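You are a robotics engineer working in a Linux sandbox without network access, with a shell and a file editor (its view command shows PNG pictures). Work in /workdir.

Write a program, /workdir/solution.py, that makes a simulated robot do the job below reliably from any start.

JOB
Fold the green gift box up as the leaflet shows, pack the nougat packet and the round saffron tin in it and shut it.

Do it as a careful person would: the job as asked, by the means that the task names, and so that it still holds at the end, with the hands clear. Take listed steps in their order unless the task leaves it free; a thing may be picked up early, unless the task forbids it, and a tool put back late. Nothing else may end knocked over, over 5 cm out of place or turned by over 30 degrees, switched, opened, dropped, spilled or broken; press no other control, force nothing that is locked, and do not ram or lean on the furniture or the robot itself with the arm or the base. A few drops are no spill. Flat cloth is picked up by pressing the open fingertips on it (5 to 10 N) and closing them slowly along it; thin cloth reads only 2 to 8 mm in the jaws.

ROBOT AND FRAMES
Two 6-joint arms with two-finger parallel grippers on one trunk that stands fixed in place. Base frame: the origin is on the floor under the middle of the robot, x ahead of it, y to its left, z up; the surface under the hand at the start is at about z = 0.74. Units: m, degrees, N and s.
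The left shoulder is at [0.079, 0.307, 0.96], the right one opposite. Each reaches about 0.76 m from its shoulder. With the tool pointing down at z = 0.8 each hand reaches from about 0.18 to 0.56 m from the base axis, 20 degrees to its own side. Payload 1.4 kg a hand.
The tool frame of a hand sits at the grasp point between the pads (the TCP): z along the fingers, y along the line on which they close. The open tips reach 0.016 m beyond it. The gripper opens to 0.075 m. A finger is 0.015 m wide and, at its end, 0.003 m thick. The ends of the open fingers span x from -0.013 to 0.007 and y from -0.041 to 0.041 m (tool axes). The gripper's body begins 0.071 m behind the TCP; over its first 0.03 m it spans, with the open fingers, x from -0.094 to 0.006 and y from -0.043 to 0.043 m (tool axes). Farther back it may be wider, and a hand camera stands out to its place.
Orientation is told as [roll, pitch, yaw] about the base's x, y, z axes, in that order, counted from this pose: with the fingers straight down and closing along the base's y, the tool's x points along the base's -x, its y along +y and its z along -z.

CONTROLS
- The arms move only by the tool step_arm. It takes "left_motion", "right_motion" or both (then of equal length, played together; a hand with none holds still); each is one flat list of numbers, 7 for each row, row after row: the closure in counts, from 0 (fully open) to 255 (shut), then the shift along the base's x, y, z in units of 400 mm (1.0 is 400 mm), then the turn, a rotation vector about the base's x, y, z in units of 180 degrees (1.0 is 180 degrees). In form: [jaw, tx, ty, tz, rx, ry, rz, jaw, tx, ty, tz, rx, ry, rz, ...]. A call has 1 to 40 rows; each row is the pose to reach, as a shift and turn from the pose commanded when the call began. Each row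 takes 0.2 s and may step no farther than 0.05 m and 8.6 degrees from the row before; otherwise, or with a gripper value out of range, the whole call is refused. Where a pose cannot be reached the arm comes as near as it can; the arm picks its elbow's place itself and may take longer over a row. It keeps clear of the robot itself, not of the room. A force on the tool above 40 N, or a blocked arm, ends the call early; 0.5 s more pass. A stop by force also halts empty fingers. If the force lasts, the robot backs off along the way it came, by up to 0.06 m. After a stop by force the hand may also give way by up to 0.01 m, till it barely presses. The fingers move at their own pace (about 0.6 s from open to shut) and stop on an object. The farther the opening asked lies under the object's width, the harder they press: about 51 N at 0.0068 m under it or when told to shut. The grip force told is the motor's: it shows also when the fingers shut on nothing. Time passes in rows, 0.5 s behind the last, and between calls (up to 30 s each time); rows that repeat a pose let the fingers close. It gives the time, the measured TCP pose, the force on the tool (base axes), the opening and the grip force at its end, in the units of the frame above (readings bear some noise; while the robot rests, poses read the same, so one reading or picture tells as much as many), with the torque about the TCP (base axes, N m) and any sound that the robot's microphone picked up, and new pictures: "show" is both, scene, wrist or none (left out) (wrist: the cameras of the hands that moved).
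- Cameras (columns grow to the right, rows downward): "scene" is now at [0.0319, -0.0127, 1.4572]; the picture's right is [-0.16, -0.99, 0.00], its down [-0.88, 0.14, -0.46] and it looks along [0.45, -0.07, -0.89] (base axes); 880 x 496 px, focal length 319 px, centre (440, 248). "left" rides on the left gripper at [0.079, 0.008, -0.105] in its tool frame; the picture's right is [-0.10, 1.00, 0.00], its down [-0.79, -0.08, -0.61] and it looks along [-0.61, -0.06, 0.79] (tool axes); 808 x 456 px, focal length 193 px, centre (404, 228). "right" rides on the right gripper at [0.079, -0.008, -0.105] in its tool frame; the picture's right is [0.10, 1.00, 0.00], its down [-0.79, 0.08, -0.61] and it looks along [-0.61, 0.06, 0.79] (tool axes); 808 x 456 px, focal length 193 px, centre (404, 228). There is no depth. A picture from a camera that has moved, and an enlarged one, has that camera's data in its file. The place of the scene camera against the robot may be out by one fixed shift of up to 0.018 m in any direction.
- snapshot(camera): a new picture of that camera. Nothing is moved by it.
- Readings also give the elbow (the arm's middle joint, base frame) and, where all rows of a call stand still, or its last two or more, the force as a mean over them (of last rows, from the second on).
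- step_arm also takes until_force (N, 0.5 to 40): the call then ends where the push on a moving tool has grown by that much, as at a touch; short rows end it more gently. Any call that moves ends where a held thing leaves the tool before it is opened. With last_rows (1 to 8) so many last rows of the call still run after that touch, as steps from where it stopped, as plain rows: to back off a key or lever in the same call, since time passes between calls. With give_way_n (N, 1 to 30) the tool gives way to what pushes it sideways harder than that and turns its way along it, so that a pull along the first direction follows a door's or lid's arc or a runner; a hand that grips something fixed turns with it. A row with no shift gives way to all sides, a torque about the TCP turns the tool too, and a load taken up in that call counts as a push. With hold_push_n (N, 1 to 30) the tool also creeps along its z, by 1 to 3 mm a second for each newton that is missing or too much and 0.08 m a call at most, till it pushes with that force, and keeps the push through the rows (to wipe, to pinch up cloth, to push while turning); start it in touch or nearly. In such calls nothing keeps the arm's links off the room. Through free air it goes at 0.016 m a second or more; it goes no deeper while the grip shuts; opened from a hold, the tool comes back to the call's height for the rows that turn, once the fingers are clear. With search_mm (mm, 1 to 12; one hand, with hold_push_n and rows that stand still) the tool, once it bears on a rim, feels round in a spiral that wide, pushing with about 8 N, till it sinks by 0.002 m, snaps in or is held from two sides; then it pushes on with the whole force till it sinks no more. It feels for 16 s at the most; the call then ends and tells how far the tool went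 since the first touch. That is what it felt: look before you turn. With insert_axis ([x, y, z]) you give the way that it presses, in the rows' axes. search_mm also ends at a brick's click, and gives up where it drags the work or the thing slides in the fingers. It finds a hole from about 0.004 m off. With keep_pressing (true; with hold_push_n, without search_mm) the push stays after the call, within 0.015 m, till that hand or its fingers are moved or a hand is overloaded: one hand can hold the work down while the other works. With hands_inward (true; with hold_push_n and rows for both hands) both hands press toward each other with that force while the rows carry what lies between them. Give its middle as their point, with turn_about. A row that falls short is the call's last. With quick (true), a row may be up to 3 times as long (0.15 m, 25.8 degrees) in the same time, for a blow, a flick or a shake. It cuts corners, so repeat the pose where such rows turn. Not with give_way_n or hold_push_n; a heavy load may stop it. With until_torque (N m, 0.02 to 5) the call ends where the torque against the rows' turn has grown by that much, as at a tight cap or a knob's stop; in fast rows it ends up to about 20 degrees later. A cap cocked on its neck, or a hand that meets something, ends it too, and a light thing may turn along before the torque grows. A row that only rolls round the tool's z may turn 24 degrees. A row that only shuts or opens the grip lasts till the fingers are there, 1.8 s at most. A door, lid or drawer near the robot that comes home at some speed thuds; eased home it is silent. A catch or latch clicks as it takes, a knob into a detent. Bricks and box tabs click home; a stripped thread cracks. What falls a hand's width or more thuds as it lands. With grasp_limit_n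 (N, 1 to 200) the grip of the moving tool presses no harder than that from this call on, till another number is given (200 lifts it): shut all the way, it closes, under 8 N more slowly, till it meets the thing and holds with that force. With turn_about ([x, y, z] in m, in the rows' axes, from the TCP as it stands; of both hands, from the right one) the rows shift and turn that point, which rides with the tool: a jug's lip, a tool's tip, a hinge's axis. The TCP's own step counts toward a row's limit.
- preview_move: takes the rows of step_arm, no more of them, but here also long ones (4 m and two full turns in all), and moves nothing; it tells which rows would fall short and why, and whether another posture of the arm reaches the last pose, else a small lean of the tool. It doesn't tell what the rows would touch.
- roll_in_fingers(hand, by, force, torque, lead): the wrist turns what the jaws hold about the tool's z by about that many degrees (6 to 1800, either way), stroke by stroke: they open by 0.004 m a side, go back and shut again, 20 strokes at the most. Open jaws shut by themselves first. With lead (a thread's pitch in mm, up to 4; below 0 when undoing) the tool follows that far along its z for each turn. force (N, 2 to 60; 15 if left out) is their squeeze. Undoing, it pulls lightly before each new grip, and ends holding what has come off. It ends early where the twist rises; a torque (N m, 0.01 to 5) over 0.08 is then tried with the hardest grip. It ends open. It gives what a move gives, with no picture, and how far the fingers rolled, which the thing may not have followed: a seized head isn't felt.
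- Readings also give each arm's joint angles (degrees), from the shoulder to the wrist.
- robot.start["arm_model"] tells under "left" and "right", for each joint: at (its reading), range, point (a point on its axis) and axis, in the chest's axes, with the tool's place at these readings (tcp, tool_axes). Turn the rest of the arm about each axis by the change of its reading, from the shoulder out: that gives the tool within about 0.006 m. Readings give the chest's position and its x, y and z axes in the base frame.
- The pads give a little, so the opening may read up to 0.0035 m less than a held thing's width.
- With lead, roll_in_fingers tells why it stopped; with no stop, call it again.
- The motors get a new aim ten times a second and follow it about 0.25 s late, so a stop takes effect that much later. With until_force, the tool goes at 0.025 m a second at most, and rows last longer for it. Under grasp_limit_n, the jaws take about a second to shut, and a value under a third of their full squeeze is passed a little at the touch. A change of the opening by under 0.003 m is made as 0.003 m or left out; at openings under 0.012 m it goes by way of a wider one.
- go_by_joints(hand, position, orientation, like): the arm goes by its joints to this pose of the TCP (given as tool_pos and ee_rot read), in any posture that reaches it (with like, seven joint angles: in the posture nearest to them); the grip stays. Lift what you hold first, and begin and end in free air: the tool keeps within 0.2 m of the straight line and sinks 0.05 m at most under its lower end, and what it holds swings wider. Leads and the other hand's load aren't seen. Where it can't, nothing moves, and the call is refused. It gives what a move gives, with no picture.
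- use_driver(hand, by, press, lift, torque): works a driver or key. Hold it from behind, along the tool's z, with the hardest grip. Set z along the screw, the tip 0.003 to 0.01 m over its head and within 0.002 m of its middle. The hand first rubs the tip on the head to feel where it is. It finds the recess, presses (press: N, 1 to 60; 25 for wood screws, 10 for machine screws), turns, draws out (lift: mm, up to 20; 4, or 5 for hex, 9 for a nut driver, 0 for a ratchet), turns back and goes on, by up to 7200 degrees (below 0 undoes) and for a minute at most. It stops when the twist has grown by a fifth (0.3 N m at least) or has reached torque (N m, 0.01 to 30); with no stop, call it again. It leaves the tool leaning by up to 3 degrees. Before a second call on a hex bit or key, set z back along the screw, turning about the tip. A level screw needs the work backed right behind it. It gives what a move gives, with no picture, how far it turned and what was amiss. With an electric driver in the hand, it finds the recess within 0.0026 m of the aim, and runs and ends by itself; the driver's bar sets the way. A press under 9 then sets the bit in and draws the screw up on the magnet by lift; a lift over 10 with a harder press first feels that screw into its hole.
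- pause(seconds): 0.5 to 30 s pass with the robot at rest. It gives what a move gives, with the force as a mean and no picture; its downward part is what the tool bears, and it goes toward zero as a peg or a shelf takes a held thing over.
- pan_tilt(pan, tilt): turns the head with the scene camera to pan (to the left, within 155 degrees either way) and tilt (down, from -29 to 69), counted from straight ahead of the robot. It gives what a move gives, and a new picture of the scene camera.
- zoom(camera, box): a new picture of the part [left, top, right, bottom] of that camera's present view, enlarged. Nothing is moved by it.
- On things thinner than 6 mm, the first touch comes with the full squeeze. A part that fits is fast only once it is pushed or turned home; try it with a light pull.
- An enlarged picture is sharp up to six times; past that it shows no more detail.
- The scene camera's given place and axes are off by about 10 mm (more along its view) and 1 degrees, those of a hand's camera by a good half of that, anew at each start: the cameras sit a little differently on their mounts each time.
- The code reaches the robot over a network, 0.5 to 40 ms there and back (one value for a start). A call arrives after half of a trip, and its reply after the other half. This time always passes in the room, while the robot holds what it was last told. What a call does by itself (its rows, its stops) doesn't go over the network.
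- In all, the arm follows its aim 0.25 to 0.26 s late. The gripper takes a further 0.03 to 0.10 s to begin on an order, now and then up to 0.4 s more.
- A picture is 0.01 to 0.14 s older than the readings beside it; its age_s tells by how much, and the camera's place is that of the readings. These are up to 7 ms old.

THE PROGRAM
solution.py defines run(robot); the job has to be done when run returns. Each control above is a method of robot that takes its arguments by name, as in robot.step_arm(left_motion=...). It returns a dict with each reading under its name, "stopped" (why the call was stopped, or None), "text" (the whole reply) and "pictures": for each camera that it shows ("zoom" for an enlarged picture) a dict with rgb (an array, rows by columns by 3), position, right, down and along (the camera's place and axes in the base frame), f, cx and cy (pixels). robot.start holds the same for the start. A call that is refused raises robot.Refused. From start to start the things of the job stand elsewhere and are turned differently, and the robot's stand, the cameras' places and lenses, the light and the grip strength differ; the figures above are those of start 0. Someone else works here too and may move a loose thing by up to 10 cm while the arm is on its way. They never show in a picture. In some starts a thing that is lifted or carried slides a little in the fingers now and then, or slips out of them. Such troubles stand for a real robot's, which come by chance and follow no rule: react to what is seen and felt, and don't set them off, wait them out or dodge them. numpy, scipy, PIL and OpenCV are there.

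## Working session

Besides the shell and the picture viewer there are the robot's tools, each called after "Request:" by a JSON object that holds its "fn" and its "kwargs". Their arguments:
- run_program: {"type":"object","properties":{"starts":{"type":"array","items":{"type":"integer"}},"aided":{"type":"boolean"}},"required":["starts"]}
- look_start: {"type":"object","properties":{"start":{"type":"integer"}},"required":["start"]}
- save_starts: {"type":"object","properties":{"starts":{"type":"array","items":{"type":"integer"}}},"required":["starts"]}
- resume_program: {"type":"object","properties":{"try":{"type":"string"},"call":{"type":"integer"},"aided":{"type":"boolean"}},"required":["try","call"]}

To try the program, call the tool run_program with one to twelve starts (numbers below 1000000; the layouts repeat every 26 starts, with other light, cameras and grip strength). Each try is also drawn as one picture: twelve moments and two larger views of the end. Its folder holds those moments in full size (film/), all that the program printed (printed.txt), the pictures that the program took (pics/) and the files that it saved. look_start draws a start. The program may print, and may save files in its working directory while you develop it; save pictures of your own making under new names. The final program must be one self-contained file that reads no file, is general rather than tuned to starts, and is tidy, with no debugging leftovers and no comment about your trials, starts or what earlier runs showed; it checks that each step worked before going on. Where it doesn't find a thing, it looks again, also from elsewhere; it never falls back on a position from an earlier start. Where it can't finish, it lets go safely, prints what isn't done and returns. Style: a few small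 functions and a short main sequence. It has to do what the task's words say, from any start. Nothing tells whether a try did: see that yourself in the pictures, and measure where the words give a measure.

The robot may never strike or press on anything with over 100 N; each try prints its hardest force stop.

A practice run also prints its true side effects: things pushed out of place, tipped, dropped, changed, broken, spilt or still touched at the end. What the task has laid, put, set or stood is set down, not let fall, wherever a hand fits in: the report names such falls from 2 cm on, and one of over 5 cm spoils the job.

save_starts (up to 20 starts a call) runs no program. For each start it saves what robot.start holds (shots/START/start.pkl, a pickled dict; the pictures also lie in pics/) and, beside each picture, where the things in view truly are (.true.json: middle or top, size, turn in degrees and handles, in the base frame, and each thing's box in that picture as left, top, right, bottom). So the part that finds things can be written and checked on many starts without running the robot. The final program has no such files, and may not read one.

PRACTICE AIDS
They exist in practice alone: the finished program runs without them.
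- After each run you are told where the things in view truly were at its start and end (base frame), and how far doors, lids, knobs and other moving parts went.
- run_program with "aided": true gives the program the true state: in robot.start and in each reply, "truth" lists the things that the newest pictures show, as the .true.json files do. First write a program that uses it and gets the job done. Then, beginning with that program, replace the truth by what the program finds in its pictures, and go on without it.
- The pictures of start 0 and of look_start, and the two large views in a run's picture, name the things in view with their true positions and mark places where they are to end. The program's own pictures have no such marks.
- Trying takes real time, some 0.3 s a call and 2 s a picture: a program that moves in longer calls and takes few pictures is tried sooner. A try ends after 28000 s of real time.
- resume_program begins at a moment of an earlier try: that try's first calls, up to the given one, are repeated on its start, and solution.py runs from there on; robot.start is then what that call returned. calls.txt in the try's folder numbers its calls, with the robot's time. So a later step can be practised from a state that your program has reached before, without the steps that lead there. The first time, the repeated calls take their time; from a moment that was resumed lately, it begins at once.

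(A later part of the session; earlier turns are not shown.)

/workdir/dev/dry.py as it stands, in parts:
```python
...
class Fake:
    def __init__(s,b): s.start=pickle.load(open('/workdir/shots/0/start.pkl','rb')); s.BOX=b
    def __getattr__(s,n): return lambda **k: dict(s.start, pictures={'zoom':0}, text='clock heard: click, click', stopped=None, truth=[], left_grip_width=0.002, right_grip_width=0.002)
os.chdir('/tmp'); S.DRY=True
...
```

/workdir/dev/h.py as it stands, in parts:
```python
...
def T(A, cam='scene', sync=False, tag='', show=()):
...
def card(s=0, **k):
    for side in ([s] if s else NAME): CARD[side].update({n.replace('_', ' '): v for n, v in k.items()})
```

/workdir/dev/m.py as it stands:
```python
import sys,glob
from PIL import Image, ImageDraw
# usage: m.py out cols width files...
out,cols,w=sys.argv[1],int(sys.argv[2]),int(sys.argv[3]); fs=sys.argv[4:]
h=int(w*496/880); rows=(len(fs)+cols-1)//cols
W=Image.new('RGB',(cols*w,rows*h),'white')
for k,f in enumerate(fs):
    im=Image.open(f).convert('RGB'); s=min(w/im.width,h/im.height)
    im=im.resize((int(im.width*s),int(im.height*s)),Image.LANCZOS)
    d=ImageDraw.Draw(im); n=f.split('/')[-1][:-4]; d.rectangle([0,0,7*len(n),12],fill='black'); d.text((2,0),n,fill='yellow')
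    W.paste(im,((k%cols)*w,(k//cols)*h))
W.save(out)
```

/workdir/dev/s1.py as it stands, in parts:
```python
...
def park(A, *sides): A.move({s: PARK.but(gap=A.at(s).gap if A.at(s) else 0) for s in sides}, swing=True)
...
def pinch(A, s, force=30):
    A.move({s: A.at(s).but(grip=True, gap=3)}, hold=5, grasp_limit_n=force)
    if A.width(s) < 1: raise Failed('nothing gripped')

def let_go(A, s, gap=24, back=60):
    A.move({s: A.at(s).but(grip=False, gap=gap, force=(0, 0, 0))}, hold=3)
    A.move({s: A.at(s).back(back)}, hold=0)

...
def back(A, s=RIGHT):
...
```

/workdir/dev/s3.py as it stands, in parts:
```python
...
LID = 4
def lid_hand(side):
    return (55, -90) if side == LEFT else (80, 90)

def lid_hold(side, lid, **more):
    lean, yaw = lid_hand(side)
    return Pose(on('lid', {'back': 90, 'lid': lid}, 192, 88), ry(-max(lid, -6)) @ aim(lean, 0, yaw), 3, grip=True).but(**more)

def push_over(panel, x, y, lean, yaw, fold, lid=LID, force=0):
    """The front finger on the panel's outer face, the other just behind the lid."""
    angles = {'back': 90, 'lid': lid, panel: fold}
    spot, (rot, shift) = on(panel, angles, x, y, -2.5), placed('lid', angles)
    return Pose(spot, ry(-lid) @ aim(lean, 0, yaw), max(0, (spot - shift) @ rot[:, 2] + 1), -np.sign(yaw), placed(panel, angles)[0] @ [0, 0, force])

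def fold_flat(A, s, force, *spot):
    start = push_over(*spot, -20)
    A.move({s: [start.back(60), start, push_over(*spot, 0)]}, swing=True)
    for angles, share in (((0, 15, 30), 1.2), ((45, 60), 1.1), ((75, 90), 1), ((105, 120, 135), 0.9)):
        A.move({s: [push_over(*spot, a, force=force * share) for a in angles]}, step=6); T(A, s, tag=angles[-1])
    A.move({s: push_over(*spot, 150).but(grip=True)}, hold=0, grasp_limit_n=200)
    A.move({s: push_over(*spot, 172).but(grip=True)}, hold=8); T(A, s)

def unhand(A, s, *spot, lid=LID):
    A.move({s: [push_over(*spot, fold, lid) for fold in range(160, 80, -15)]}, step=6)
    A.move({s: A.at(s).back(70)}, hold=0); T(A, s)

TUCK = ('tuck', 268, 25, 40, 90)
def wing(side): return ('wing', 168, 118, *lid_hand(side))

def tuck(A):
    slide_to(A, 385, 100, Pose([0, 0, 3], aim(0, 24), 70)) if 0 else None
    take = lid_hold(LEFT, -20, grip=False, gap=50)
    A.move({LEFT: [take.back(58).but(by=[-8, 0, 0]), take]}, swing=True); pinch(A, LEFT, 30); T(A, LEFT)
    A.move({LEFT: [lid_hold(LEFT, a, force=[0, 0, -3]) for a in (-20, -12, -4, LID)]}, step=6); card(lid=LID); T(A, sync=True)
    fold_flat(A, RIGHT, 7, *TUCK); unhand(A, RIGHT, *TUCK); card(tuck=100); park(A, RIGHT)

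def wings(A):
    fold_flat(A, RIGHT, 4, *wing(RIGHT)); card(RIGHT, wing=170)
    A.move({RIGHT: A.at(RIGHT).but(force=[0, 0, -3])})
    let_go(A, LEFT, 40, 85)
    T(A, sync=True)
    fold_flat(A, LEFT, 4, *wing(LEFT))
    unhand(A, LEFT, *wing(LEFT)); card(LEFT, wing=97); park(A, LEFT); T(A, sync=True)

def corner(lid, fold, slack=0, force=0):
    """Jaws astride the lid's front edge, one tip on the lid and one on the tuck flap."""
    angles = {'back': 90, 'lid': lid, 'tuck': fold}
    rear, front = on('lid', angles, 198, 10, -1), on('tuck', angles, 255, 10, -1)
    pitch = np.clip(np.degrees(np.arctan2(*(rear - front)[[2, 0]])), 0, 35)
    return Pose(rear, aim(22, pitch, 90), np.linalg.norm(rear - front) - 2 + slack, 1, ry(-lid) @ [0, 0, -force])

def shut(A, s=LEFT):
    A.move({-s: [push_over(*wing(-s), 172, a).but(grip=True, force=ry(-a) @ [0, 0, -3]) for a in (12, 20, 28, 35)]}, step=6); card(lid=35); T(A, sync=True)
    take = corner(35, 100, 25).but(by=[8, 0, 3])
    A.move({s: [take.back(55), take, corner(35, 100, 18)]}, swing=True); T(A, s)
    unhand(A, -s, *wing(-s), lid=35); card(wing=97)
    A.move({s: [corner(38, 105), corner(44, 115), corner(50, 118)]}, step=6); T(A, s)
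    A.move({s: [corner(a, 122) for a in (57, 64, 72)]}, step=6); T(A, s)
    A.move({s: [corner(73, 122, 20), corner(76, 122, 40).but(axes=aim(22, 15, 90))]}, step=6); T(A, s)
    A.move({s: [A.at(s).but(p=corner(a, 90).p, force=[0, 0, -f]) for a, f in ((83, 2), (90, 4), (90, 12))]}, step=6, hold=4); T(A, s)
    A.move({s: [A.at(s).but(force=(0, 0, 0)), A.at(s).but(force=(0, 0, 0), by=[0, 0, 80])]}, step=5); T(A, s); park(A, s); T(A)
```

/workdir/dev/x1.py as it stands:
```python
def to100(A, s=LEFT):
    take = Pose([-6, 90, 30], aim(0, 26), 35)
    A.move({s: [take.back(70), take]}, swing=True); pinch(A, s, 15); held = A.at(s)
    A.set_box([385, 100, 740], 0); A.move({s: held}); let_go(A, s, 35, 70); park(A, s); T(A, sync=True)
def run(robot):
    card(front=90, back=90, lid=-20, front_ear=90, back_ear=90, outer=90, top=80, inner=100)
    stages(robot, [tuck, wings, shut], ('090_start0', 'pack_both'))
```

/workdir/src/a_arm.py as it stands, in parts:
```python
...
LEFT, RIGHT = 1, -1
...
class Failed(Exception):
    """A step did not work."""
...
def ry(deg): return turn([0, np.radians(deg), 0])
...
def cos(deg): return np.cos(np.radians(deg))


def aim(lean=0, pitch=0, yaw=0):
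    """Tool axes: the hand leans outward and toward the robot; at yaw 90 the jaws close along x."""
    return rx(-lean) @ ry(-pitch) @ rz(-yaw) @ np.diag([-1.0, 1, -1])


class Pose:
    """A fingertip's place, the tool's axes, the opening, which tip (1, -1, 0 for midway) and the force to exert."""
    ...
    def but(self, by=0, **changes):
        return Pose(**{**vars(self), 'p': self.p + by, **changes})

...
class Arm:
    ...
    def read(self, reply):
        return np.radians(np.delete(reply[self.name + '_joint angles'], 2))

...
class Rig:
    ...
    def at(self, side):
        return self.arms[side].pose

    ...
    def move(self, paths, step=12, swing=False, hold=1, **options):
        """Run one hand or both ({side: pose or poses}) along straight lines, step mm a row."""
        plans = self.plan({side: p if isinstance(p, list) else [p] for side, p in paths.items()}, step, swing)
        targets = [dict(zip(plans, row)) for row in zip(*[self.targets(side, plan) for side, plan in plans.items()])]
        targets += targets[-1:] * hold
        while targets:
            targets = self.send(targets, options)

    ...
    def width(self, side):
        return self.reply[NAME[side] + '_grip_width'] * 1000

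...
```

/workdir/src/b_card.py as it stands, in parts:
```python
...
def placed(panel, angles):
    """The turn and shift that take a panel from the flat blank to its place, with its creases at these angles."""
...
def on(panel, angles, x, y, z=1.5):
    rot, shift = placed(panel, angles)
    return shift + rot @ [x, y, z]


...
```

```bash
cd /workdir && sed -i 's/192, 88), ry/168, 62), ry/; s/return (55, -90) if side == LEFT/return (60, -90) if side == LEFT/; s/take.back(58).but(by=\[-8, 0, 0\])/take.back(78).but(by=[-6, 0, 0])/' dev/s3.py && python3 - <<'E'
s=open('/workdir/dev/s3.py').read()
s=s.replace("for a in (-20, -12, -4, LID)]}, step=6); card(lid=LID); T(A, sync=True)","for a in (-20, -12, -4, LID - 4)]}, step=6); card(lid=LID); T(A, sync=True)")
s=s.replace("card(tuck=100); park(A, RIGHT)","card(tuck=100); park(A, RIGHT); T(A, sync=True)")
open('/workdir/dev/s3.py','w').write(s)
E
./b.sh src/a_arm.py src/b_card.py dev/h.py dev/s1.py dev/s2.py dev/s3.py dev/x1.py && CHK=0 python3 dev/dry.py
```

```text
[345, 50, 740.0]
ok
```

Request:
{"fn": "resume_program", "kwargs": {"try": "090_start0", "call": 391, "aided": true}}

```text
start 0: the program ran to its end; ended at 846 s after 75 calls; force stops 0; side effects: none; picture: runs/093_start0/film.png
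truly, at the start (base frame, m): green gift box middle [0.345, 0.05, 0.741], turned -90.0 degrees; nougat packet middle [0.385, -0.315, 0.756], turned -75.0 degrees; green gift box inside top [0.349, 0.05, 0.743], turned -90.0 degrees; round saffron tin middle [0.296, -0.338, 0.756], turned -75.0 degrees; sweets board middle [0.339, -0.327, 0.744], turned -75.0 degrees; green gift box left inner wall middle [0.345, 0.238, 0.741], turned to 0.0 degrees (shut 90.0, open 0.0); green gift box left wall top middle [0.345, 0.206, 0.741], turned to 0.0 degrees (shut 90.0, open 0.0); green gift box right inner wall middle [0.345, -0.138, 0.741], turned to 0.0 degrees (shut 90.0, open 0.0); green gift box left outer wall middle [0.345, 0.173, 0.741], turned to -0.0 degrees (shut 90.0, open 0.0); green gift box right wall top middle [0.345, -0.106, 0.741], turned to 0.0 degrees (shut 90.0, open 0.0); green gift box left front ear middle [0.26, 0.165, 0.741], turned to -0.0 degrees (shut 90.0, open 0.0); green gift box right outer wall middle [0.345, -0.073, 0.741], turned to -0.0 degrees (shut 90.0, open 0.0); green gift box left back ear middle [0.43, 0.165, 0.741], turned to 0.0 degrees (shut 90.0, open 0.0); green gift box right back ear middle [0.43, -0.065, 0.741], turned to 0.0 degrees (shut 90.0, open 0.0); green gift box right front ear middle [0.26, -0.065, 0.741], turned to -0.0 degrees (shut 90.0, open 0.0); green gift box right lid wing middle [0.516, -0.054, 0.741], turned to 0.0 degrees (shut 90.0, open 0.0)
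truly, at the end (base frame, m): green gift box middle [0.381, 0.136, 0.741], turned -93.0 degrees; nougat packet middle [0.375, 0.162, 0.751], turned -4.0 degrees; round saffron tin middle [0.357, 0.095, 0.751], turned -170.0 degrees; green gift box right wall top middle [0.375, 0.046, 0.801], turned to 78.0 degrees (shut 90.0, open 0.0); green gift box right lid wing middle [0.377, 0.059, 0.825], turned to 103.2 degrees (shut 90.0, open 0.0); green gift box right outer wall middle [0.375, 0.043, 0.771], turned to 89.7 degrees (shut 90.0, open 0.0); green gift box right inner wall middle [0.376, 0.05, 0.773], turned to 101.2 degrees (shut 90.0, open 0.0); green gift box right front ear middle [0.344, 0.048, 0.769], turned to 89.5 degrees (shut 90.0, open 0.0); green gift box lid middle [0.397, 0.135, 0.84], turned to 43.4 degrees (shut 90.0, open 0.0); green gift box tuck flap middle [0.339, 0.139, 0.862], turned to 83.5 degrees (shut 90.0, open 0.0); green gift box back wall middle [0.437, 0.133, 0.771], turned to 91.2 degrees (shut 90.0, open 0.0); green gift box front wall middle [0.325, 0.14, 0.771], turned to 90.8 degrees (shut 90.0, open 0.0); green gift box left lid wing middle [0.386, 0.215, 0.825], turned to 96.8 degrees (shut 90.0, open 0.0); green gift box left wall top middle [0.386, 0.226, 0.801], turned to 81.9 degrees (shut 90.0, open 0.0); green gift box left outer wall middle [0.386, 0.23, 0.771], turned to 89.6 degrees (shut 90.0, open 0.0); green gift box left inner wall middle [0.386, 0.222, 0.772], turned to 97.3 degrees (shut 90.0, open 0.0)
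truly, parts that move: green gift box left inner wall turns from 90 (shut) to 0 (open) degrees: 0 at the start, 0 to 97.5 on the way, 97.3 at the end; green gift box left wall top turns from 90 (shut) to 0 (open) degrees: 0 at the start, 0 to 81.9 on the way, 81.9 at the end; green gift box right inner wall turns from 90 (shut) to 0 (open) degrees: 0 at the start, 0 to 101.2 on the way, 101.2 at the end; green gift box left outer wall turns from 90 (shut) to 0 (open) degrees: -0 at the start, -0 to 89.6 on the way, 89.6 at the end; green gift box right wall top turns from 90 (shut) to 0 (open) degrees: 0 at the start, 0 to 78.2 on the way, 78 at the end; green gift box left front ear turns from 90 (shut) to 0 (open) degrees: -0 at the start, -0 to 89.5 on the way, 89.5 at the end; green gift box right outer wall turns from 90 (shut) to 0 (open) degrees: -0 at the start, -0 to 89.7 on the way, 89.7 at the end; green gift box left back ear turns from 90 (shut) to 0 (open) degrees: 0 at the start, 0 to 89.5 on the way, 89.5 at the end
T394  BW=90 FW=89 L=-7 LIW=98 LOW=90 LWT=82 RIW=101 RLW=-3 ROW=90 RWT=78 box (11,3,1) 0 tilt 0 | l(-2,0,-1) w2
T396  BW=91 L=-3 | l(-2,0,-5) w2
T399 30 L=4 LLW=3 TF=23 box (-5,3,0) -4 tilt 0 | l(-9,0,-5) w3 r(-11,0,-4) w20
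T401 60 LFE=90 TF=65 box (-6,3,0) -4 tilt 0 | l(-9,-1,-5) w2 r(-11,0,-7) w36
T403 90 L=2 TF=103 box (-6,2,0) -3 tilt 0 | l(-8,-1,-5) w2 r(-2,1,-8) w44
T405 135 L=-0 LBE=90 LLW=1 TF=149 box (-3,0,1) -1 tilt 0 | l(-5,0,-5) w2 r(9,7,-10) w36
T408  L=4 TF=172 box (3,1,1) -1 tilt 0 | l(-3,1,-5) w2 r(0,4,4) w7
T411  L=1 TF=99 box (1,2,1) -1 tilt 0 | l(-3,1,-5) w2 r(1,0,-4) w45
T413  box (1,2,1) -1 tilt 0 | l(-3,1,-5) w2
== tuck ends at call 413
T416 30 RFE=90 RLW=31 box (-9,2,1) -2 tilt 0 | l(-7,1,-5) w2 r(-12,-2,-4) w16
T418 60 L=-1 RLW=59 box (-9,2,1) -2 tilt 0 | l(-8,1,-5) w2 r(-12,-1,-3) w32
T420 90 RLW=89 box (-6,2,1) 0 tilt 0 | l(-6,2,-5) w2 r(-6,-3,-2) w38
T422 135 RLW=136 box (-3,2,0) 1 tilt 0 | l(-5,3,-5) w2 r(7,-1,-1) w31
T425  L=2 LLW=2 RLW=172 box (1,9,1) 0 tilt 0 | l(-2,7,-5) w2 r(0,7,-1) w5
T429  box (3,14,0) -1 tilt 0 | l(2,0,-1) w40 r(1,2,-3) w4
T432 30 LLW=26 box (-6,2,0) 1 tilt 0 | l(-7,-1,-4) w17 r(-3,0,-3) w5
T434 60 LLW=57 box (-8,2,0) 2 tilt 0 | l(-6,-3,-3) w31 r(-5,-1,-3) w5
T436 90 LLW=92 box (-8,2,0) 2 tilt 0 | l(-4,-2,-4) w37 r(-5,-1,-3) w5
T438 135 LLW=146 box (-5,3,1) 1 tilt 0 | l(2,2,-3) w31 r(-3,-1,-3) w4
T441  LLW=172 | l(-2,10,-4) w5 r(1,2,-2) w4
T444  LLW=97 box (0,2,0) 0 tilt 0 | l(0,1,-1) w40 r(1,1,-2) w4
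T446  box (0,2,0) 0 tilt 0 | r(1,1,-3) w4
== wings ends at call 446
T448  L=33 box (7,14,0) -2 tilt 0 | l(1,1,-1) w40 r(3,3,-1) w4
T450   | l(-1,2,-1) w57 r(3,3,-1) w4
T453  L=24 RLW=103 TF=100 box (-8,5,1) -4 tilt 0 | l(5,1,2) w57 r(-1,0,-2) w37
  !454 ['stopped in row 8 (left hand): the held thing left the tool; the commanded pose is now the measured one']
T456  L=44 TF=116 box (-2,1,0) -2 tilt 0 | l(1,0,5) w31 r(-2,0,-2) w37
T458  L=68 TF=108 box (8,0,0) 0 tilt 0 | l(3,1,4) w31 r(-2,1,-1) w37
T460  L=61 TF=98 box (5,-1,0) 1 tilt 0 | l(17,-1,11) w70 r(-2,1,-1) w37
T462  box (4,-1,0) 1 tilt 0 | l(28,-8,20) w72 r(-2,1,-1) w37
T464  FW=91 L=43 TF=84 box (-15,7,0) 2 tilt 0 | l(-2,3,-1) w71 r(-2,1,-1) w37
T466  box (-15,7,0) 2 tilt 0 | r(-2,2,-1) w37
== shut ends at call 466
```

```bash
cd /workdir && ls runs/093_start0/pics | tail -12; python3 dev/m.py pics/a.png 3 530 $(ls runs/093_start0/pics/*.png | tail -9)
```

```text
531_left.json
531_left.png
533_left.json
533_left.png
535_left.json
535_left.png
537_left.json
537_left.png
539_left.json
539_left.png
541_zoom.json
541_zoom.png
```

View /workdir/pics/a.png

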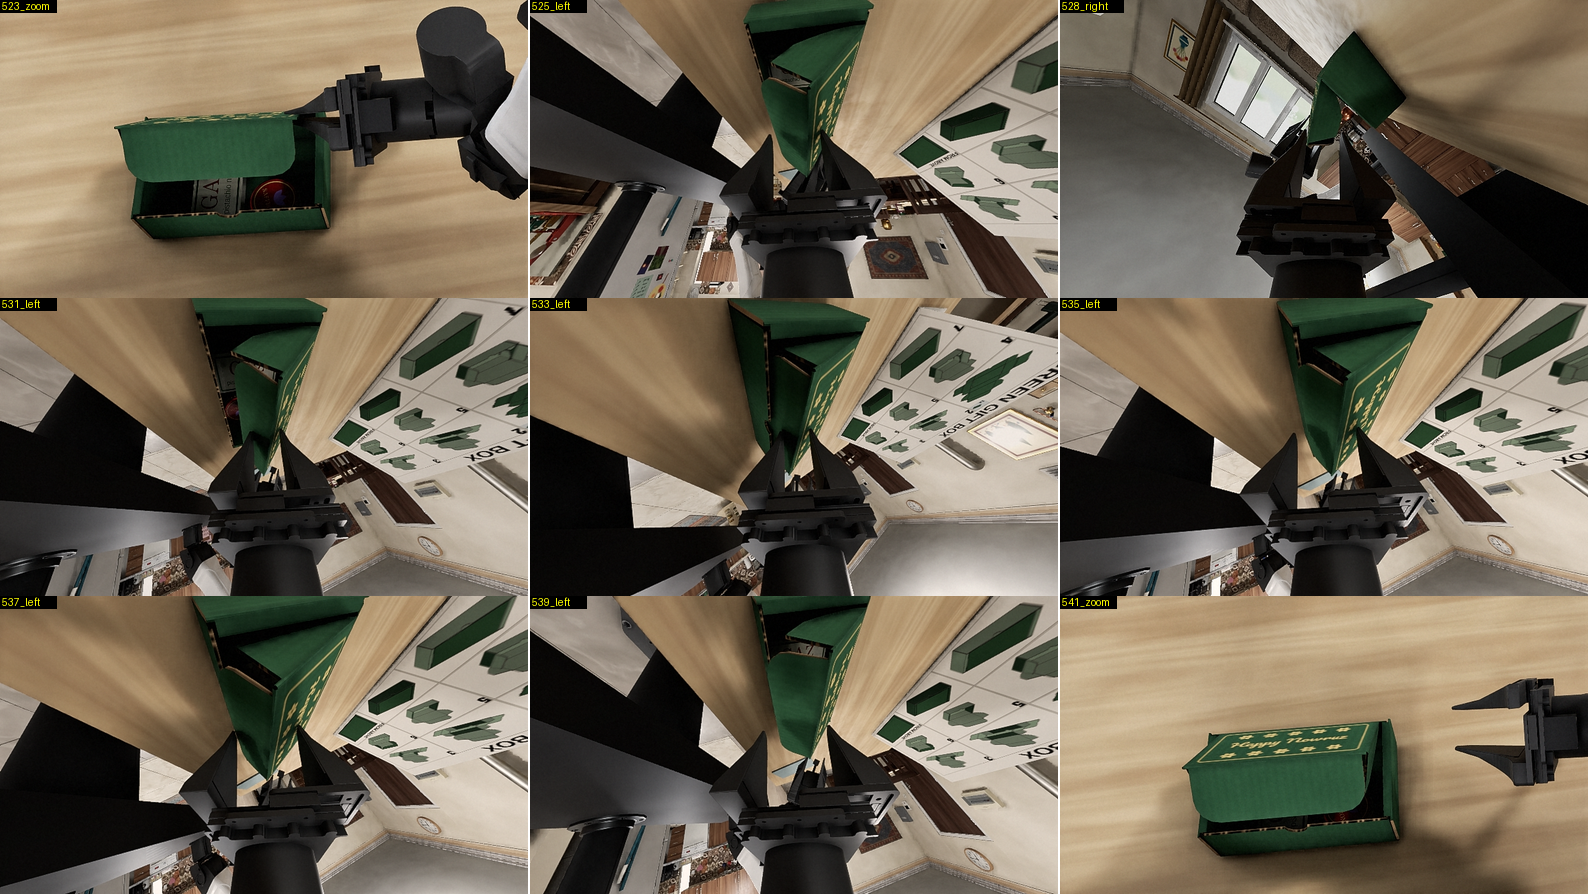

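```bash
cd /workdir && python3 - <<'E'
s=open('/workdir/dev/s3.py').read()
s=s.replace("np.linalg.norm(rear - front) - 2 + slack, 1, ry(-lid) @ [0, 0, -force])","np.linalg.norm(rear - front) - 2 + slack, 1, [0, 0, -force])")
a=s.index("    A.move({s: [corner(38, 105)")
s=s[:a]+'''    A.move({s: [corner(38, 105, 0, 1), corner(44, 115, 0, 2), corner(50, 118, 0, 3)]}, step=6); T(A, s)
    A.move({s: [corner(a, 120, 0, 4) for a in (57, 64, 72)]}, step=6); T(A, s)
    A.move({s: [corner(74, 120, 15, 5), corner(77, 120, 36, 6).but(axes=aim(22, 20, 90))]}, step=6); T(A, s)
    A.move({s: [A.at(s).but(p=corner(a, 90).p, force=[0, 0, -f]) for a, f in ((83, 6), (90, 8), (90, 14))]}, step=6, hold=4); T(A, s)
    A.move({s: [A.at(s).but(force=(0, 0, 0)), A.at(s).but(force=(0, 0, 0), by=[0, 0, 80])]}, step=5); T(A, s); park(A, s); A.robot.pause(seconds=10); T(A)
'''
open('/workdir/dev/s3.py','w').write(s)
E
sed -i "s/stages(robot, .*/stages(robot, [shut], ('093_start0', 'wings'))/" dev/x1.py; ./b.sh src/a_arm.py src/b_card.py dev/h.py dev/s1.py dev/s2.py dev/s3.py dev/x1.py && CHK=0 python3 dev/dry.py; grep -n "" runs/093_start0/calls.txt | sed -n '444,448p' | cut -c1-150
```

```text
444:444 809.0 s snapshot
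445:445 814.4 s step_arm
446:446 814.4 s zoom
447:447 816.9 s step_arm
448:448 816.9 s zoom[345, 50, 740.0]
ok
```

Request:
{"fn": "resume_program", "kwargs": {"try": "093_start0", "call": 446, "aided": true}}

```text
start 0: the program ran to its end; ended at 854 s after 20 calls; force stops 0; side effects: none; picture: runs/094_start0/film.png
truly, at the start (base frame, m): green gift box middle [0.345, 0.05, 0.741], turned -90.0 degrees; nougat packet middle [0.385, -0.315, 0.756], turned -75.0 degrees; green gift box inside top [0.349, 0.05, 0.743], turned -90.0 degrees; round saffron tin middle [0.296, -0.338, 0.756], turned -75.0 degrees; sweets board middle [0.339, -0.327, 0.744], turned -75.0 degrees; green gift box left inner wall middle [0.345, 0.238, 0.741], turned to 0.0 degrees (shut 90.0, open 0.0); green gift box left wall top middle [0.345, 0.206, 0.741], turned to 0.0 degrees (shut 90.0, open 0.0); green gift box right inner wall middle [0.345, -0.138, 0.741], turned to 0.0 degrees (shut 90.0, open 0.0); green gift box left outer wall middle [0.345, 0.173, 0.741], turned to -0.0 degrees (shut 90.0, open 0.0); green gift box right wall top middle [0.345, -0.106, 0.741], turned to 0.0 degrees (shut 90.0, open 0.0); green gift box left front ear middle [0.26, 0.165, 0.741], turned to -0.0 degrees (shut 90.0, open 0.0); green gift box right outer wall middle [0.345, -0.073, 0.741], turned to -0.0 degrees (shut 90.0, open 0.0); green gift box left back ear middle [0.43, 0.165, 0.741], turned to 0.0 degrees (shut 90.0, open 0.0); green gift box right back ear middle [0.43, -0.065, 0.741], turned to 0.0 degrees (shut 90.0, open 0.0); green gift box right front ear middle [0.26, -0.065, 0.741], turned to -0.0 degrees (shut 90.0, open 0.0); green gift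 box right lid wing middle [0.516, -0.054, 0.741], turned to 0.0 degrees (shut 90.0, open 0.0)
truly, at the end (base frame, m): green gift box middle [0.388, 0.13, 0.741], turned -98.0 degrees; nougat packet middle [0.382, 0.155, 0.751], turned -8.0 degrees; round saffron tin middle [0.354, 0.095, 0.751], turned -174.0 degrees; green gift box right wall top middle [0.376, 0.04, 0.801], turned to 78.0 degrees (shut 90.0, open 0.0); green gift box right lid wing middle [0.378, 0.053, 0.819], turned to 103.3 degrees (shut 90.0, open 0.0); green gift box right outer wall middle [0.376, 0.037, 0.771], turned to 89.6 degrees (shut 90.0, open 0.0); green gift box right inner wall middle [0.377, 0.044, 0.773], turned to 101.2 degrees (shut 90.0, open 0.0); green gift box right front ear middle [0.345, 0.045, 0.77], turned to 89.5 degrees (shut 90.0, open 0.0); green gift box lid middle [0.402, 0.128, 0.835], turned to 51.2 degrees (shut 90.0, open 0.0); green gift box tuck flap middle [0.346, 0.135, 0.847], turned to 98.2 degrees (shut 90.0, open 0.0); green gift box back wall middle [0.444, 0.122, 0.771], turned to 90.1 degrees (shut 90.0, open 0.0); green gift box front wall middle [0.332, 0.137, 0.771], turned to 89.5 degrees (shut 90.0, open 0.0); green gift box left lid wing middle [0.399, 0.208, 0.819], turned to 96.8 degrees (shut 90.0, open 0.0); green gift box left wall top middle [0.401, 0.219, 0.801], turned to 81.9 degrees (shut 90.0, open 0.0); green gift box left outer wall middle [0.401, 0.222, 0.771], turned to 89.6 degrees (shut 90.0, open 0.0); green gift box left front ear middle [0.369, 0.223, 0.77], turned to 89.5 degrees (shut 90.0, open 0.0)
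truly, parts that move: green gift box left inner wall turns from 90 (shut) to 0 (open) degrees: 0 at the start, 0 to 97.5 on the way, 97.3 at the end; green gift box left wall top turns from 90 (shut) to 0 (open) degrees: 0 at the start, 0 to 81.9 on the way, 81.9 at the end; green gift box right inner wall turns from 90 (shut) to 0 (open) degrees: 0 at the start, 0 to 101.2 on the way, 101.2 at the end; green gift box left outer wall turns from 90 (shut) to 0 (open) degrees: -0 at the start, -0 to 89.6 on the way, 89.6 at the end; green gift box right wall top turns from 90 (shut) to 0 (open) degrees: 0 at the start, 0 to 78.2 on the way, 78 at the end; green gift box left front ear turns from 90 (shut) to 0 (open) degrees: -0 at the start, -0 to 89.5 on the way, 89.5 at the end; green gift box right outer wall turns from 90 (shut) to 0 (open) degrees: -0 at the start, -0 to 89.7 on the way, 89.6 at the end; green gift box left back ear turns from 90 (shut) to 0 (open) degrees: 0 at the start, 0 to 0 on the way, 0 at the end
T448  BW=91 FW=90 L=33 LIW=97 LLW=97 LWT=82 RFE=90 RIW=101 RLW=172 ROW=90 RWT=78 TF=98 box (6,14,1) -2 tilt 0 | l(1,1,-1) w40 r(2,2,-1) w4
T450   | l(-1,2,-1) w57 r(2,2,-1) w4
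T453  L=24 RLW=103 TF=100 box (-8,4,1) -4 tilt 0 | l(5,1,2) w57 r(-2,-1,-3) w37
T455  L=51 LFE=90 TF=116 box (-9,4,0) -3 tilt 0 | l(-11,4,-6) w32 r(-3,-1,-3) w37
T457  L=78 LOW=90 TF=113 box (-8,4,0) -2 tilt 0 | l(-12,6,-12) w31 r(-3,-1,-3) w37
T459  L=79 TF=99 box (-14,4,0) -3 tilt 0 | l(-7,6,-9) w67 r(-3,-1,-3) w37
T461  L=88 TF=91 box (-14,4,0) -3 tilt 0 | l(-2,4,0) w67 r(-3,0,-3) w37
T463  L=51 TF=98 box (-7,1,0) -3 tilt 0 | l(0,2,-3) w67 r(-3,0,-3) w37
T466  BW=90 box (-7,1,0) -3 tilt 0 | r(-3,0,-3) w37
== shut ends at call 466
```

```bash
cd /workdir && python3 - <<'E'
s=open('/workdir/dev/s3.py').read()
a=s.index("TUCK = (")
s=s[:a]+'''def wing(side): return ('wing', 168, 118, *lid_hand(side))

def wings(A):
    take = lid_hold(LEFT, -20, grip=False, gap=50)
    A.move({LEFT: [take.back(78).but(by=[-6, 0, 0]), take]}, swing=True); pinch(A, LEFT, 30); T(A, LEFT)
    A.move({LEFT: [lid_hold(LEFT, a, force=[0, 0, -3]) for a in (-20, -12, -4, LID)]}, step=6); card(lid=LID); T(A, sync=True)
    fold_flat(A, RIGHT, 3.5, *wing(RIGHT)); card(RIGHT, wing=170)
    A.move({RIGHT: A.at(RIGHT).but(force=[0, 0, -3])})
    let_go(A, LEFT, 40, 85); T(A, sync=True)
    fold_flat(A, LEFT, 3.5, *wing(LEFT))
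    unhand(A, LEFT, *wing(LEFT)); card(LEFT, wing=97); park(A, LEFT)
    A.move({RIGHT: [push_over(*wing(RIGHT), 172, a).but(grip=True, force=ry(-a) @ [0, 0, -3]) for a in (12, 20, 28, 35)]}, step=6); card(lid=35); T(A, sync=True)

def astride(lid, fold, slack=0, push=0, down=0):
    """Jaws astride the lid's front edge, the front tip on the tuck flap and the rear one on the lid."""
    angles = {'back': 90, 'lid': lid, 'tuck': fold}
    pitch = max(0, lid + fold / 2 - 90)
    front, rear = on('tuck', angles, 260, 4, -1), on('lid', angles, 200, 4, -1)
    normal = ry(-lid) @ [1, 0, 0]
    gap = max(10, (rear - front) @ normal / cos(lid - pitch) - 2 + slack)
    return Pose(front, aim(22, pitch, 90), gap, -1, placed('tuck', angles)[0] @ [0, 0, push] - [0, 0, down])

def shut(A, s=LEFT):
    start = astride(35, -15)
    A.move({s: [start.but(by=[0, 0, 55]), start, astride(35, 0)]}, swing=True); T(A, s)
    for angles in ((0, 15, 30), (45, 60), (75, 90), (100, 108)):
        A.move({s: [astride(35, a, 8, np.interp(a, [0, 30, 110], [9, 8.5, 6])) for a in angles]}, step=6); T(A, s, tag=angles[-1])
    A.move({s: astride(35, 116, 0, 1, 2)}, step=6, hold=3); T(A, s)
    unhand(A, -s, *wing(-s), lid=35); card(wing=97)
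    A.move({s: [astride(a, 116, down=f) for a, f in ((42, 2.5), (50, 3), (57, 3))]}, step=6); T(A, s)
    A.move({s: [astride(a, 116, down=3.5) for a in (64, 70)]}, step=6); T(A, s)
    def on_lid(lid, gap, pitch, down): return Pose(on('lid', {'back': 90, 'lid': lid}, 194, 4, -1), aim(22, pitch, 90), gap, 1, [0, 0, -down])
    A.move({s: [on_lid(72, 48, 32, 5), on_lid(76, 66, 20, 6)]}, step=6); T(A, s)
    A.move({s: [on_lid(a, 70, 15, f) for a, f in ((83, 7), (90, 9), (90, 16))]}, step=6, hold=4); T(A, s)
    A.move({s: [A.at(s).but(force=(0, 0, 0)), A.at(s).but(force=(0, 0, 0), by=[0, 0, 80])]}, step=5); T(A, s); park(A, s); A.robot.pause(seconds=20); T(A)
'''
open('/workdir/dev/s3.py','w').write(s)
E
sed -i "s/stages(robot, .*/stages(robot, [wings, shut], ('090_start0', 'pack_both'))/" dev/x1.py; ./b.sh src/a_arm.py src/b_card.py dev/h.py dev/s1.py dev/s2.py dev/s3.py dev/x1.py && python3 dev/dry.py
```

```text
[345, 50, 740.0]
   fold_flat:634<wings:647 r wing/body=1@1/2
   fold_flat:635<wings:647 r wing/body=-0@0/2
   fold_flat:634<wings:650 l wing/body=0@1/2
   fold_flat:635<wings:650 l wing/body=-0@0/2
   unhand:638<wings:651 l wing/body=-0@2/12
   shut:670<stages:385 l tuck/body=-1@4/9
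   shut:671<stages:385 l tuck/body=-1@0/5
   shut:673<stages:385 l tuck/body=-1@10/11
   shut:674<stages:385 l tuck/body=-1@0/7
   shut:675<stages:385 l tuck/body=-1@0/24
   park:397<shut:675 l*lid/f+=0@2/15 l*tuck/f+=4@2/15 l*tuck/f-=5@4/15
ok
```

Request:
{"fn": "resume_program", "kwargs": {"try": "090_start0", "call": 391, "aided": true}}

```text
start 0: the program ran to its end; ended at 823 s after 63 calls; force stops 0; side effects: gift box front is still touched; gift box does not stay where it was left; nougat does not stay where it was left; picture: runs/095_start0/film.png
truly, at the start (base frame, m): green gift box middle [0.345, 0.05, 0.741], turned -90.0 degrees; nougat packet middle [0.385, -0.315, 0.756], turned -75.0 degrees; green gift box inside top [0.349, 0.05, 0.743], turned -90.0 degrees; round saffron tin middle [0.296, -0.338, 0.756], turned -75.0 degrees; sweets board middle [0.339, -0.327, 0.744], turned -75.0 degrees; green gift box left inner wall middle [0.345, 0.238, 0.741], turned to 0.0 degrees (shut 90.0, open 0.0); green gift box left wall top middle [0.345, 0.206, 0.741], turned to 0.0 degrees (shut 90.0, open 0.0); green gift box right inner wall middle [0.345, -0.138, 0.741], turned to 0.0 degrees (shut 90.0, open 0.0); green gift box left outer wall middle [0.345, 0.173, 0.741], turned to -0.0 degrees (shut 90.0, open 0.0); green gift box right wall top middle [0.345, -0.106, 0.741], turned to 0.0 degrees (shut 90.0, open 0.0); green gift box left front ear middle [0.26, 0.165, 0.741], turned to -0.0 degrees (shut 90.0, open 0.0); green gift box right outer wall middle [0.345, -0.073, 0.741], turned to -0.0 degrees (shut 90.0, open 0.0); green gift box left back ear middle [0.43, 0.165, 0.741], turned to 0.0 degrees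 (shut 90.0, open 0.0); green gift box right back ear middle [0.43, -0.065, 0.741], turned to 0.0 degrees (shut 90.0, open 0.0); green gift box right front ear middle [0.26, -0.065, 0.741], turned to -0.0 degrees (shut 90.0, open 0.0); green gift box right lid wing middle [0.516, -0.054, 0.741], turned to 0.0 degrees (shut 90.0, open 0.0)
truly, at the end (base frame, m): green gift box middle [0.27, 0.154, 0.751], turned -90.0 degrees; nougat packet middle [0.266, 0.18, 0.761], turned -1.0 degrees; green gift box inside top [0.274, 0.154, 0.753], turned -90.0 degrees; round saffron tin middle [0.248, 0.118, 0.757], turned -168.0 degrees; green gift box front wall middle [0.209, 0.154, 0.77], turned to 88.8 degrees (shut 90.0, open 0.0); green gift box right inner wall middle [0.265, 0.068, 0.782], turned to 101.2 degrees (shut 90.0, open 0.0); green gift box right wall top middle [0.26, 0.064, 0.81], turned to 78.0 degrees (shut 90.0, open 0.0); green gift box right front ear middle [0.234, 0.064, 0.774], turned to 89.5 degrees (shut 90.0, open 0.0); green gift box right outer wall middle [0.265, 0.061, 0.78], turned to 89.6 degrees (shut 90.0, open 0.0); green gift box back wall middle [0.321, 0.154, 0.79], turned to 90.3 degrees (shut 90.0, open 0.0); green gift box lid middle [0.315, 0.154, 0.874], turned to -9.5 degrees (shut 90.0, open 0.0); green gift box right lid wing middle [0.298, 0.058, 0.874], turned to 49.7 degrees (shut 90.0, open 0.0); green gift box left inner wall middle [0.265, 0.24, 0.782], turned to 97.4 degrees (shut 90.0, open 0.0); green gift box left wall top middle [0.26, 0.244, 0.81], turned to 81.9 degrees (shut 90.0, open 0.0); green gift box left outer wall middle [0.265, 0.248, 0.78], turned to 89.6 degrees (shut 90.0, open 0.0); green gift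 box left lid wing middle [0.315, 0.258, 0.875], turned to 1.4 degrees (shut 90.0, open 0.0)
truly, parts that move: green gift box left inner wall turns from 90 (shut) to 0 (open) degrees: 0 at the start, 0 to 97.5 on the way, 97.4 at the end; green gift box left wall top turns from 90 (shut) to 0 (open) degrees: 0 at the start, 0 to 81.9 on the way, 81.9 at the end; green gift box right inner wall turns from 90 (shut) to 0 (open) degrees: 0 at the start, 0 to 101.2 on the way, 101.2 at the end; green gift box left outer wall turns from 90 (shut) to 0 (open) degrees: -0 at the start, -0 to 89.6 on the way, 89.6 at the end; green gift box right wall top turns from 90 (shut) to 0 (open) degrees: 0 at the start, 0 to 78.2 on the way, 78 at the end; green gift box left front ear turns from 90 (shut) to 0 (open) degrees: -0 at the start, -0 to -0 on the way, -0 at the end; green gift box right outer wall turns from 90 (shut) to 0 (open) degrees: -0 at the start, -0 to 89.7 on the way, 89.6 at the end; green gift box left back ear turns from 90 (shut) to 0 (open) degrees: 0 at the start, 0 to 0 on the way, 0 at the end
T394  BW=90 FW=89 L=-7 LIW=98 LOW=90 LWT=82 RIW=101 RLW=-3 ROW=90 RWT=78 box (11,3,1) 0 tilt 0 | l(-2,0,-1) w2
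T396  BW=91 L=0 box (-3,0,0) 0 tilt 0 | l(-4,0,-5) w2
T399 30 L=2 RFE=90 RLW=26 box (-4,3,0) -2 tilt 0 | l(-6,0,-5) w2 r(-10,0,-4) w17
T401 60 LLW=1 RLW=57 box (-4,3,1) -2 tilt 0 | l(-7,0,-5) w2 r(-12,-1,-5) w31
T403 90 RLW=87 box (-1,4,1) -1 tilt 0 | l(-5,2,-5) w2 r(-6,-3,-4) w37
T405 135 LLW=-0 RLW=97 box (11,11,0) 2 tilt 0 | l(1,10,-6) w2 r(8,9,-3) w30
T408  RLW=52 box (12,16,1) 2 tilt 0 | l(2,14,-5) w2 r(15,16,-4) w0
T412  L=-2 RLW=50 box (-7,28,0) 4 tilt 0 | l(1,-1,-1) w40 r(2,5,-16) w0
T415 30 L=-4 LLW=2 box (-17,-7,0) 8 tilt 0 | l(-14,-4,-6) w17 r(1,5,-16) w0
T417 60 box (-25,-11,0) 12 tilt 0 | l(-10,-6,-2) w32 r(1,5,-16) w0
T419 90 box (-29,-13,0) 14 tilt 0 | l(-5,-4,0) w38 r(0,5,-18) w0
T421 135 box (-30,-15,0) 15 tilt 0 | l(4,-2,2) w30 r(-1,5,-19) w0
T424  box (-30,-15,0) 15 tilt 0 | l(1,1,1) w0 r(0,4,-18) w0
T427  box (-30,-15,0) 15 tilt 0 | l(1,1,-3) w40 r(-1,4,-18) w0
T430  RLW=63 box (-52,4,0) 13 tilt 0 | l(0,2,-1) w40 r(2,12,-17) w0
== wings ends at call 430
T432   | l(1,2,-1) w10 r(2,11,-17) w0
T434 30  | l(-32,21,-18) w27 r(2,11,-17) w0
T436 60  | l(-9,12,-14) w43 r(2,11,-17) w0
T438 90  | l(12,1,-8) w50 r(2,11,-17) w0
T440 108 RBE=90 | l(19,-2,-6) w50 r(2,11,-18) w0
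T442   | l(3,2,-4) w38 r(2,11,-18) w0
T445  L=-14 RLW=50 TF=-1 box (-49,26,0) -16 tilt 0 | l(2,2,-4) w38 r(3,0,1) w38
T447  L=-11 box (-49,26,0) -16 tilt 0 | l(-8,8,-7) w38 r(1,0,-1) w38
T449  box (-49,26,0) -16 tilt 0 | l(-9,12,-12) w38 r(1,0,-1) w38
T451  box (-50,26,0) -16 tilt 0 | l(-12,17,-14) w66 r(1,0,-1) w38
  !452 ["left hand out of reach, approached as far as the arm can: row 6 (row 6: the arm would meet the robot's body; short by 0.011 m and 2.0 degrees)"]
FAILED a move ended early: left hand out of reach, approached as far as the arm can: row 6 (row 6: the arm would meet the robot's body; short by 0.011 m and 2.0 degrees) [('shut', 674), ('move', 238)]
```

```bash
cd /workdir && python3 - <<'E'
s=open('/workdir/dev/s3.py').read()
a=s.index("def fold_flat"); b=s.index("def unhand")
s=s[:a]+'''def braced(A, s, path, down=3):
    """The path of one hand, while the other stays put and takes up its sideways force."""
    return {s: path, -s: [A.at(-s).but(force=[-p.force[0], p.force[1], -down]) for p in path]}

def fold_flat(A, s, force, *spot):
    start = push_over(*spot, -20)
    A.move({s: [start.back(60), start, push_over(*spot, 0)]}, swing=True)
    for angles, share in (((0, 15, 30), 1.1), ((45, 60), 1), ((75, 90), 1), ((105, 120, 135), 1)):
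        A.move(braced(A, s, [push_over(*spot, a, force=force * share) for a in angles]), step=6); T(A, s, tag=angles[-1])
    A.move(braced(A, s, [push_over(*spot, 150).but(grip=True)]), hold=0, grasp_limit_n=200)
    A.move({s: push_over(*spot, 172).but(grip=True)}, hold=8); T(A, s)
    if A.width(s) < 3: raise Failed('wing slipped')

'''+s[b:]
s=s.replace("168, 118, *lid_hand","168, 111, *lid_hand").replace("3.5, *wing","4.5, *wing").replace("LID = 4","LID = 2")
open('/workdir/dev/s3.py','w').write(s)
E
./b.sh src/a_arm.py src/b_card.py dev/h.py dev/s1.py dev/s2.py dev/s3.py dev/x1.py && sed -i 's/_grip_width=0.002/_grip_width=0.004/g' dev/dry.py && CHK=0 python3 dev/dry.py
```

```text
[345, 50, 740.0]
ok
```

Request:
{"fn": "resume_program", "kwargs": {"try": "090_start0", "call": 391, "aided": true}}

```text
start 0: the program ran to its end; ended at 851 s after 67 calls; force stops 0; side effects: none; picture: runs/096_start0/film.png
truly, at the start (base frame, m): green gift box middle [0.345, 0.05, 0.741], turned -90.0 degrees; nougat packet middle [0.385, -0.315, 0.756], turned -75.0 degrees; green gift box inside top [0.349, 0.05, 0.743], turned -90.0 degrees; round saffron tin middle [0.296, -0.338, 0.756], turned -75.0 degrees; sweets board middle [0.339, -0.327, 0.744], turned -75.0 degrees; green gift box left inner wall middle [0.345, 0.238, 0.741], turned to 0.0 degrees (shut 90.0, open 0.0); green gift box left wall top middle [0.345, 0.206, 0.741], turned to 0.0 degrees (shut 90.0, open 0.0); green gift box right inner wall middle [0.345, -0.138, 0.741], turned to 0.0 degrees (shut 90.0, open 0.0); green gift box left outer wall middle [0.345, 0.173, 0.741], turned to -0.0 degrees (shut 90.0, open 0.0); green gift box right wall top middle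 [0.345, -0.106, 0.741], turned to 0.0 degrees (shut 90.0, open 0.0); green gift box left front ear middle [0.26, 0.165, 0.741], turned to -0.0 degrees (shut 90.0, open 0.0); green gift box right outer wall middle [0.345, -0.073, 0.741], turned to -0.0 degrees (shut 90.0, open 0.0); green gift box left back ear middle [0.43, 0.165, 0.741], turned to 0.0 degrees (shut 90.0, open 0.0); green gift box right back ear middle [0.43, -0.065, 0.741], turned to 0.0 degrees (shut 90.0, open 0.0); green gift box right front ear middle [0.26, -0.065, 0.741], turned to -0.0 degrees (shut 90.0, open 0.0); green gift box right lid wing middle [0.516, -0.054, 0.741], turned to 0.0 degrees (shut 90.0, open 0.0)
truly, at the end (base frame, m): green gift box middle [0.41, 0.104, 0.741], turned -98.0 degrees; nougat packet middle [0.405, 0.13, 0.751], turned -8.0 degrees; round saffron tin middle [0.382, 0.069, 0.751], turned -173.0 degrees; green gift box right wall top middle [0.398, 0.015, 0.801], turned to 78.1 degrees (shut 90.0, open 0.0); green gift box right lid wing middle [0.399, 0.028, 0.816], turned to 103.3 degrees (shut 90.0, open 0.0); green gift box right outer wall middle [0.398, 0.012, 0.771], turned to 89.7 degrees (shut 90.0, open 0.0); green gift box right inner wall middle [0.399, 0.019, 0.773], turned to 101.1 degrees (shut 90.0, open 0.0); green gift box right front ear middle [0.367, 0.019, 0.769], turned to 89.5 degrees (shut 90.0, open 0.0); green gift box lid middle [0.422, 0.103, 0.832], turned to 54.2 degrees (shut 90.0, open 0.0); green gift box tuck flap middle [0.353, 0.112, 0.871], turned to 19.4 degrees (shut 90.0, open 0.0); green gift box front wall middle [0.355, 0.112, 0.771], turned to 90.6 degrees (shut 90.0, open 0.0); green gift box back wall middle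 [0.466, 0.097, 0.771], turned to 90.3 degrees (shut 90.0, open 0.0); green gift box left lid wing middle [0.419, 0.183, 0.815], turned to 96.9 degrees (shut 90.0, open 0.0); green gift box left wall top middle [0.422, 0.194, 0.801], turned to 81.8 degrees (shut 90.0, open 0.0); green gift box left front ear middle [0.391, 0.198, 0.769], turned to 89.5 degrees (shut 90.0, open 0.0); green gift box left outer wall middle [0.423, 0.197, 0.771], turned to 89.6 degrees (shut 90.0, open 0.0)
truly, parts that move: green gift box left inner wall turns from 90 (shut) to 0 (open) degrees: 0 at the start, 0 to 97.5 on the way, 97.4 at the end; green gift box left wall top turns from 90 (shut) to 0 (open) degrees: 0 at the start, 0 to 81.8 on the way, 81.8 at the end; green gift box right inner wall turns from 90 (shut) to 0 (open) degrees: 0 at the start, 0 to 101.1 on the way, 101.1 at the end; green gift box left outer wall turns from 90 (shut) to 0 (open) degrees: -0 at the start, -0 to 89.6 on the way, 89.6 at the end; green gift box right wall top turns from 90 (shut) to 0 (open) degrees: 0 at the start, 0 to 78.2 on the way, 78.1 at the end; green gift box left front ear turns from 90 (shut) to 0 (open) degrees: -0 at the start, -0 to 89.5 on the way, 89.5 at the end; green gift box right outer wall turns from 90 (shut) to 0 (open) degrees: -0 at the start, -0 to 89.7 on the way, 89.7 at the end; green gift box left back ear turns from 90 (shut) to 0 (open) degrees: 0 at the start, 0 to 0 on the way, 0 at the end
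T394  BW=90 FW=89 L=-7 LIW=98 LOW=90 LWT=82 RIW=101 RLW=-3 ROW=90 RWT=78 box (11,3,1) 0 tilt 0 | l(-3,0,-2) w2
T396  BW=91 L=-2 box (-4,0,0) 0 tilt 0 | l(-5,-1,-5) w2
T399 30 L=1 LLW=2 RFE=90 RLW=29 box (2,3,1) -3 tilt 0 | l(-2,-1,-5) w2 r(-8,-1,-4) w13
T401 60 RLW=57 box (1,3,1) -3 tilt 0 | l(-3,-2,-5) w2 r(-8,-1,-3) w25
T403 90 RLW=89 box (1,2,1) -2 tilt 0 | l(-5,-2,-5) w2 r(-6,-2,-4) w32
T405 135 LLW=0 RLW=138 box (3,1,1) 0 tilt 0 | l(-5,-3,-5) w2 r(4,-1,-1) w27
T408  RLW=172 box (3,6,0) -1 tilt 0 | l(-4,3,-5) w2 r(0,4,-2) w4
T412  box (3,8,0) -1 tilt 0 | l(1,-1,-2) w40 r(-1,3,-3) w4
T415 30 LLW=27 box (-2,2,0) 1 tilt 0 | l(-6,0,-5) w13 r(1,0,-2) w4
T417 60 LLW=58 RBE=90 box (-4,2,0) 2 tilt 0 | l(-6,-1,-4) w26 r(-1,-1,-2) w4
T419 90 LLW=96 box (-3,3,0) 1 tilt 0 | l(-4,-3,-3) w32 r(-3,-2,-2) w4
T421 135 L=-0 LLW=148 box (-3,4,0) 0 tilt 0 | l(4,1,-3) w26 r(-4,-3,-2) w4
T424  LLW=172 box (-1,2,1) 0 tilt 0 | l(-3,6,-3) w5 r(0,1,-3) w4
T427  LLW=97 box (0,2,0) -1 tilt 0 | l(0,1,-2) w30 r(1,1,-3) w4
T430  L=33 box (6,9,1) -2 tilt 0 | r(2,2,-1) w4
== wings ends at call 430
T432  TF=2 | l(1,2,0) w10 r(2,2,-2) w4
T434 30 L=37 TF=31 box (-7,4,0) 2 tilt 0 | l(-21,5,-8) w27 r(-4,-1,-4) w4
T436 60 TF=54 box (-7,4,0) 2 tilt 0 | l(-18,7,-7) w43 r(-3,-1,-3) w4
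T438 90 TF=81 box (8,0,0) -1 tilt 0 | l(-1,7,-8) w51 r(7,3,-4) w4
T440 108 TF=90 box (19,-5,0) -4 tilt 0 | l(8,3,-3) w48 r(14,6,-4) w4
T442  TF=94 box (19,-5,0) -4 tilt 0 | l(9,1,2) w38 r(14,6,-3) w4
T445  L=43 LFE=90 RLW=103 TF=80 box (21,-6,0) -6 tilt 0 | l(3,2,0) w38 r(0,-1,-2) w32
T447  L=68 TF=56 box (21,-6,0) -6 tilt 0 | l(-7,4,-6) w38 r(-1,-1,-2) w32
T449  L=83 TF=52 box (20,-5,0) -6 tilt 0 | l(-14,7,-13) w38 r(-1,-1,-2) w32
T451  L=84 box (16,-4,0) -4 tilt 0 | l(-13,9,-13) w66 r(-2,-1,-3) w32
T453  L=90 TF=-0 box (16,-4,0) -4 tilt 0 | l(-9,10,-5) w70 r(-2,-1,-2) w32
T455  L=54 TF=19 box (20,-9,0) -4 tilt 0 | l(-1,0,-2) w70 r(-1,0,-2) w32
T458  box (20,-9,0) -4 tilt 0 | r(-2,0,-2) w32
== shut ends at call 458
```

```bash
cd /workdir && python3 - <<'E'
s=open('/workdir/dev/s3.py').read()
s=s.replace("A.move({s: [astride(35, a, 8, np.interp(a, [0, 30, 110], [9, 8.5, 6])) for a in angles]}, step=6)","A.move(braced(A, s, [astride(35, a, 6, np.interp(a, [0, 30, 110], [8, 8, 7.5])) for a in angles], 1), step=6)")
s=s.replace("A.move({s: astride(35, 116, 0, 1, 2)}, step=6, hold=3)","A.move(braced(A, s, [astride(35, 116, 0, 7), astride(35, 116, 0, 0, 2)], 1), step=6, hold=3)")
s=s.replace("    unhand(A, -s, *wing(-s), lid=35)","    if LAST.get('green gift box tuck flap', 110) < 103: raise Failed('tuck')\n    unhand(A, -s, *wing(-s), lid=35)")
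s=s.replace("aim(22, pitch, 90), gap, -1, placed('tuck', angles)[0] @ [0, 0, push] - [0, 0, down])","aim(22, pitch, 90), gap, -1, placed('tuck', angles)[0] @ [0, 0, push] - [0, 0, down])").replace("260, 4, -1), on('lid', angles, 200, 4","260, 0, -1), on('lid', angles, 200, 0")
open('/workdir/dev/s3.py','w').write(s)
E
sed -i "s/stages(robot, .*/stages(robot, [shut], ('096_start0', 'wings'))/" dev/x1.py; ./b.sh src/a_arm.py src/b_card.py dev/h.py dev/s1.py dev/s2.py dev/s3.py dev/x1.py && CHK=0 python3 dev/dry.py
```

```text
[345, 50, 740.0]
ok
```

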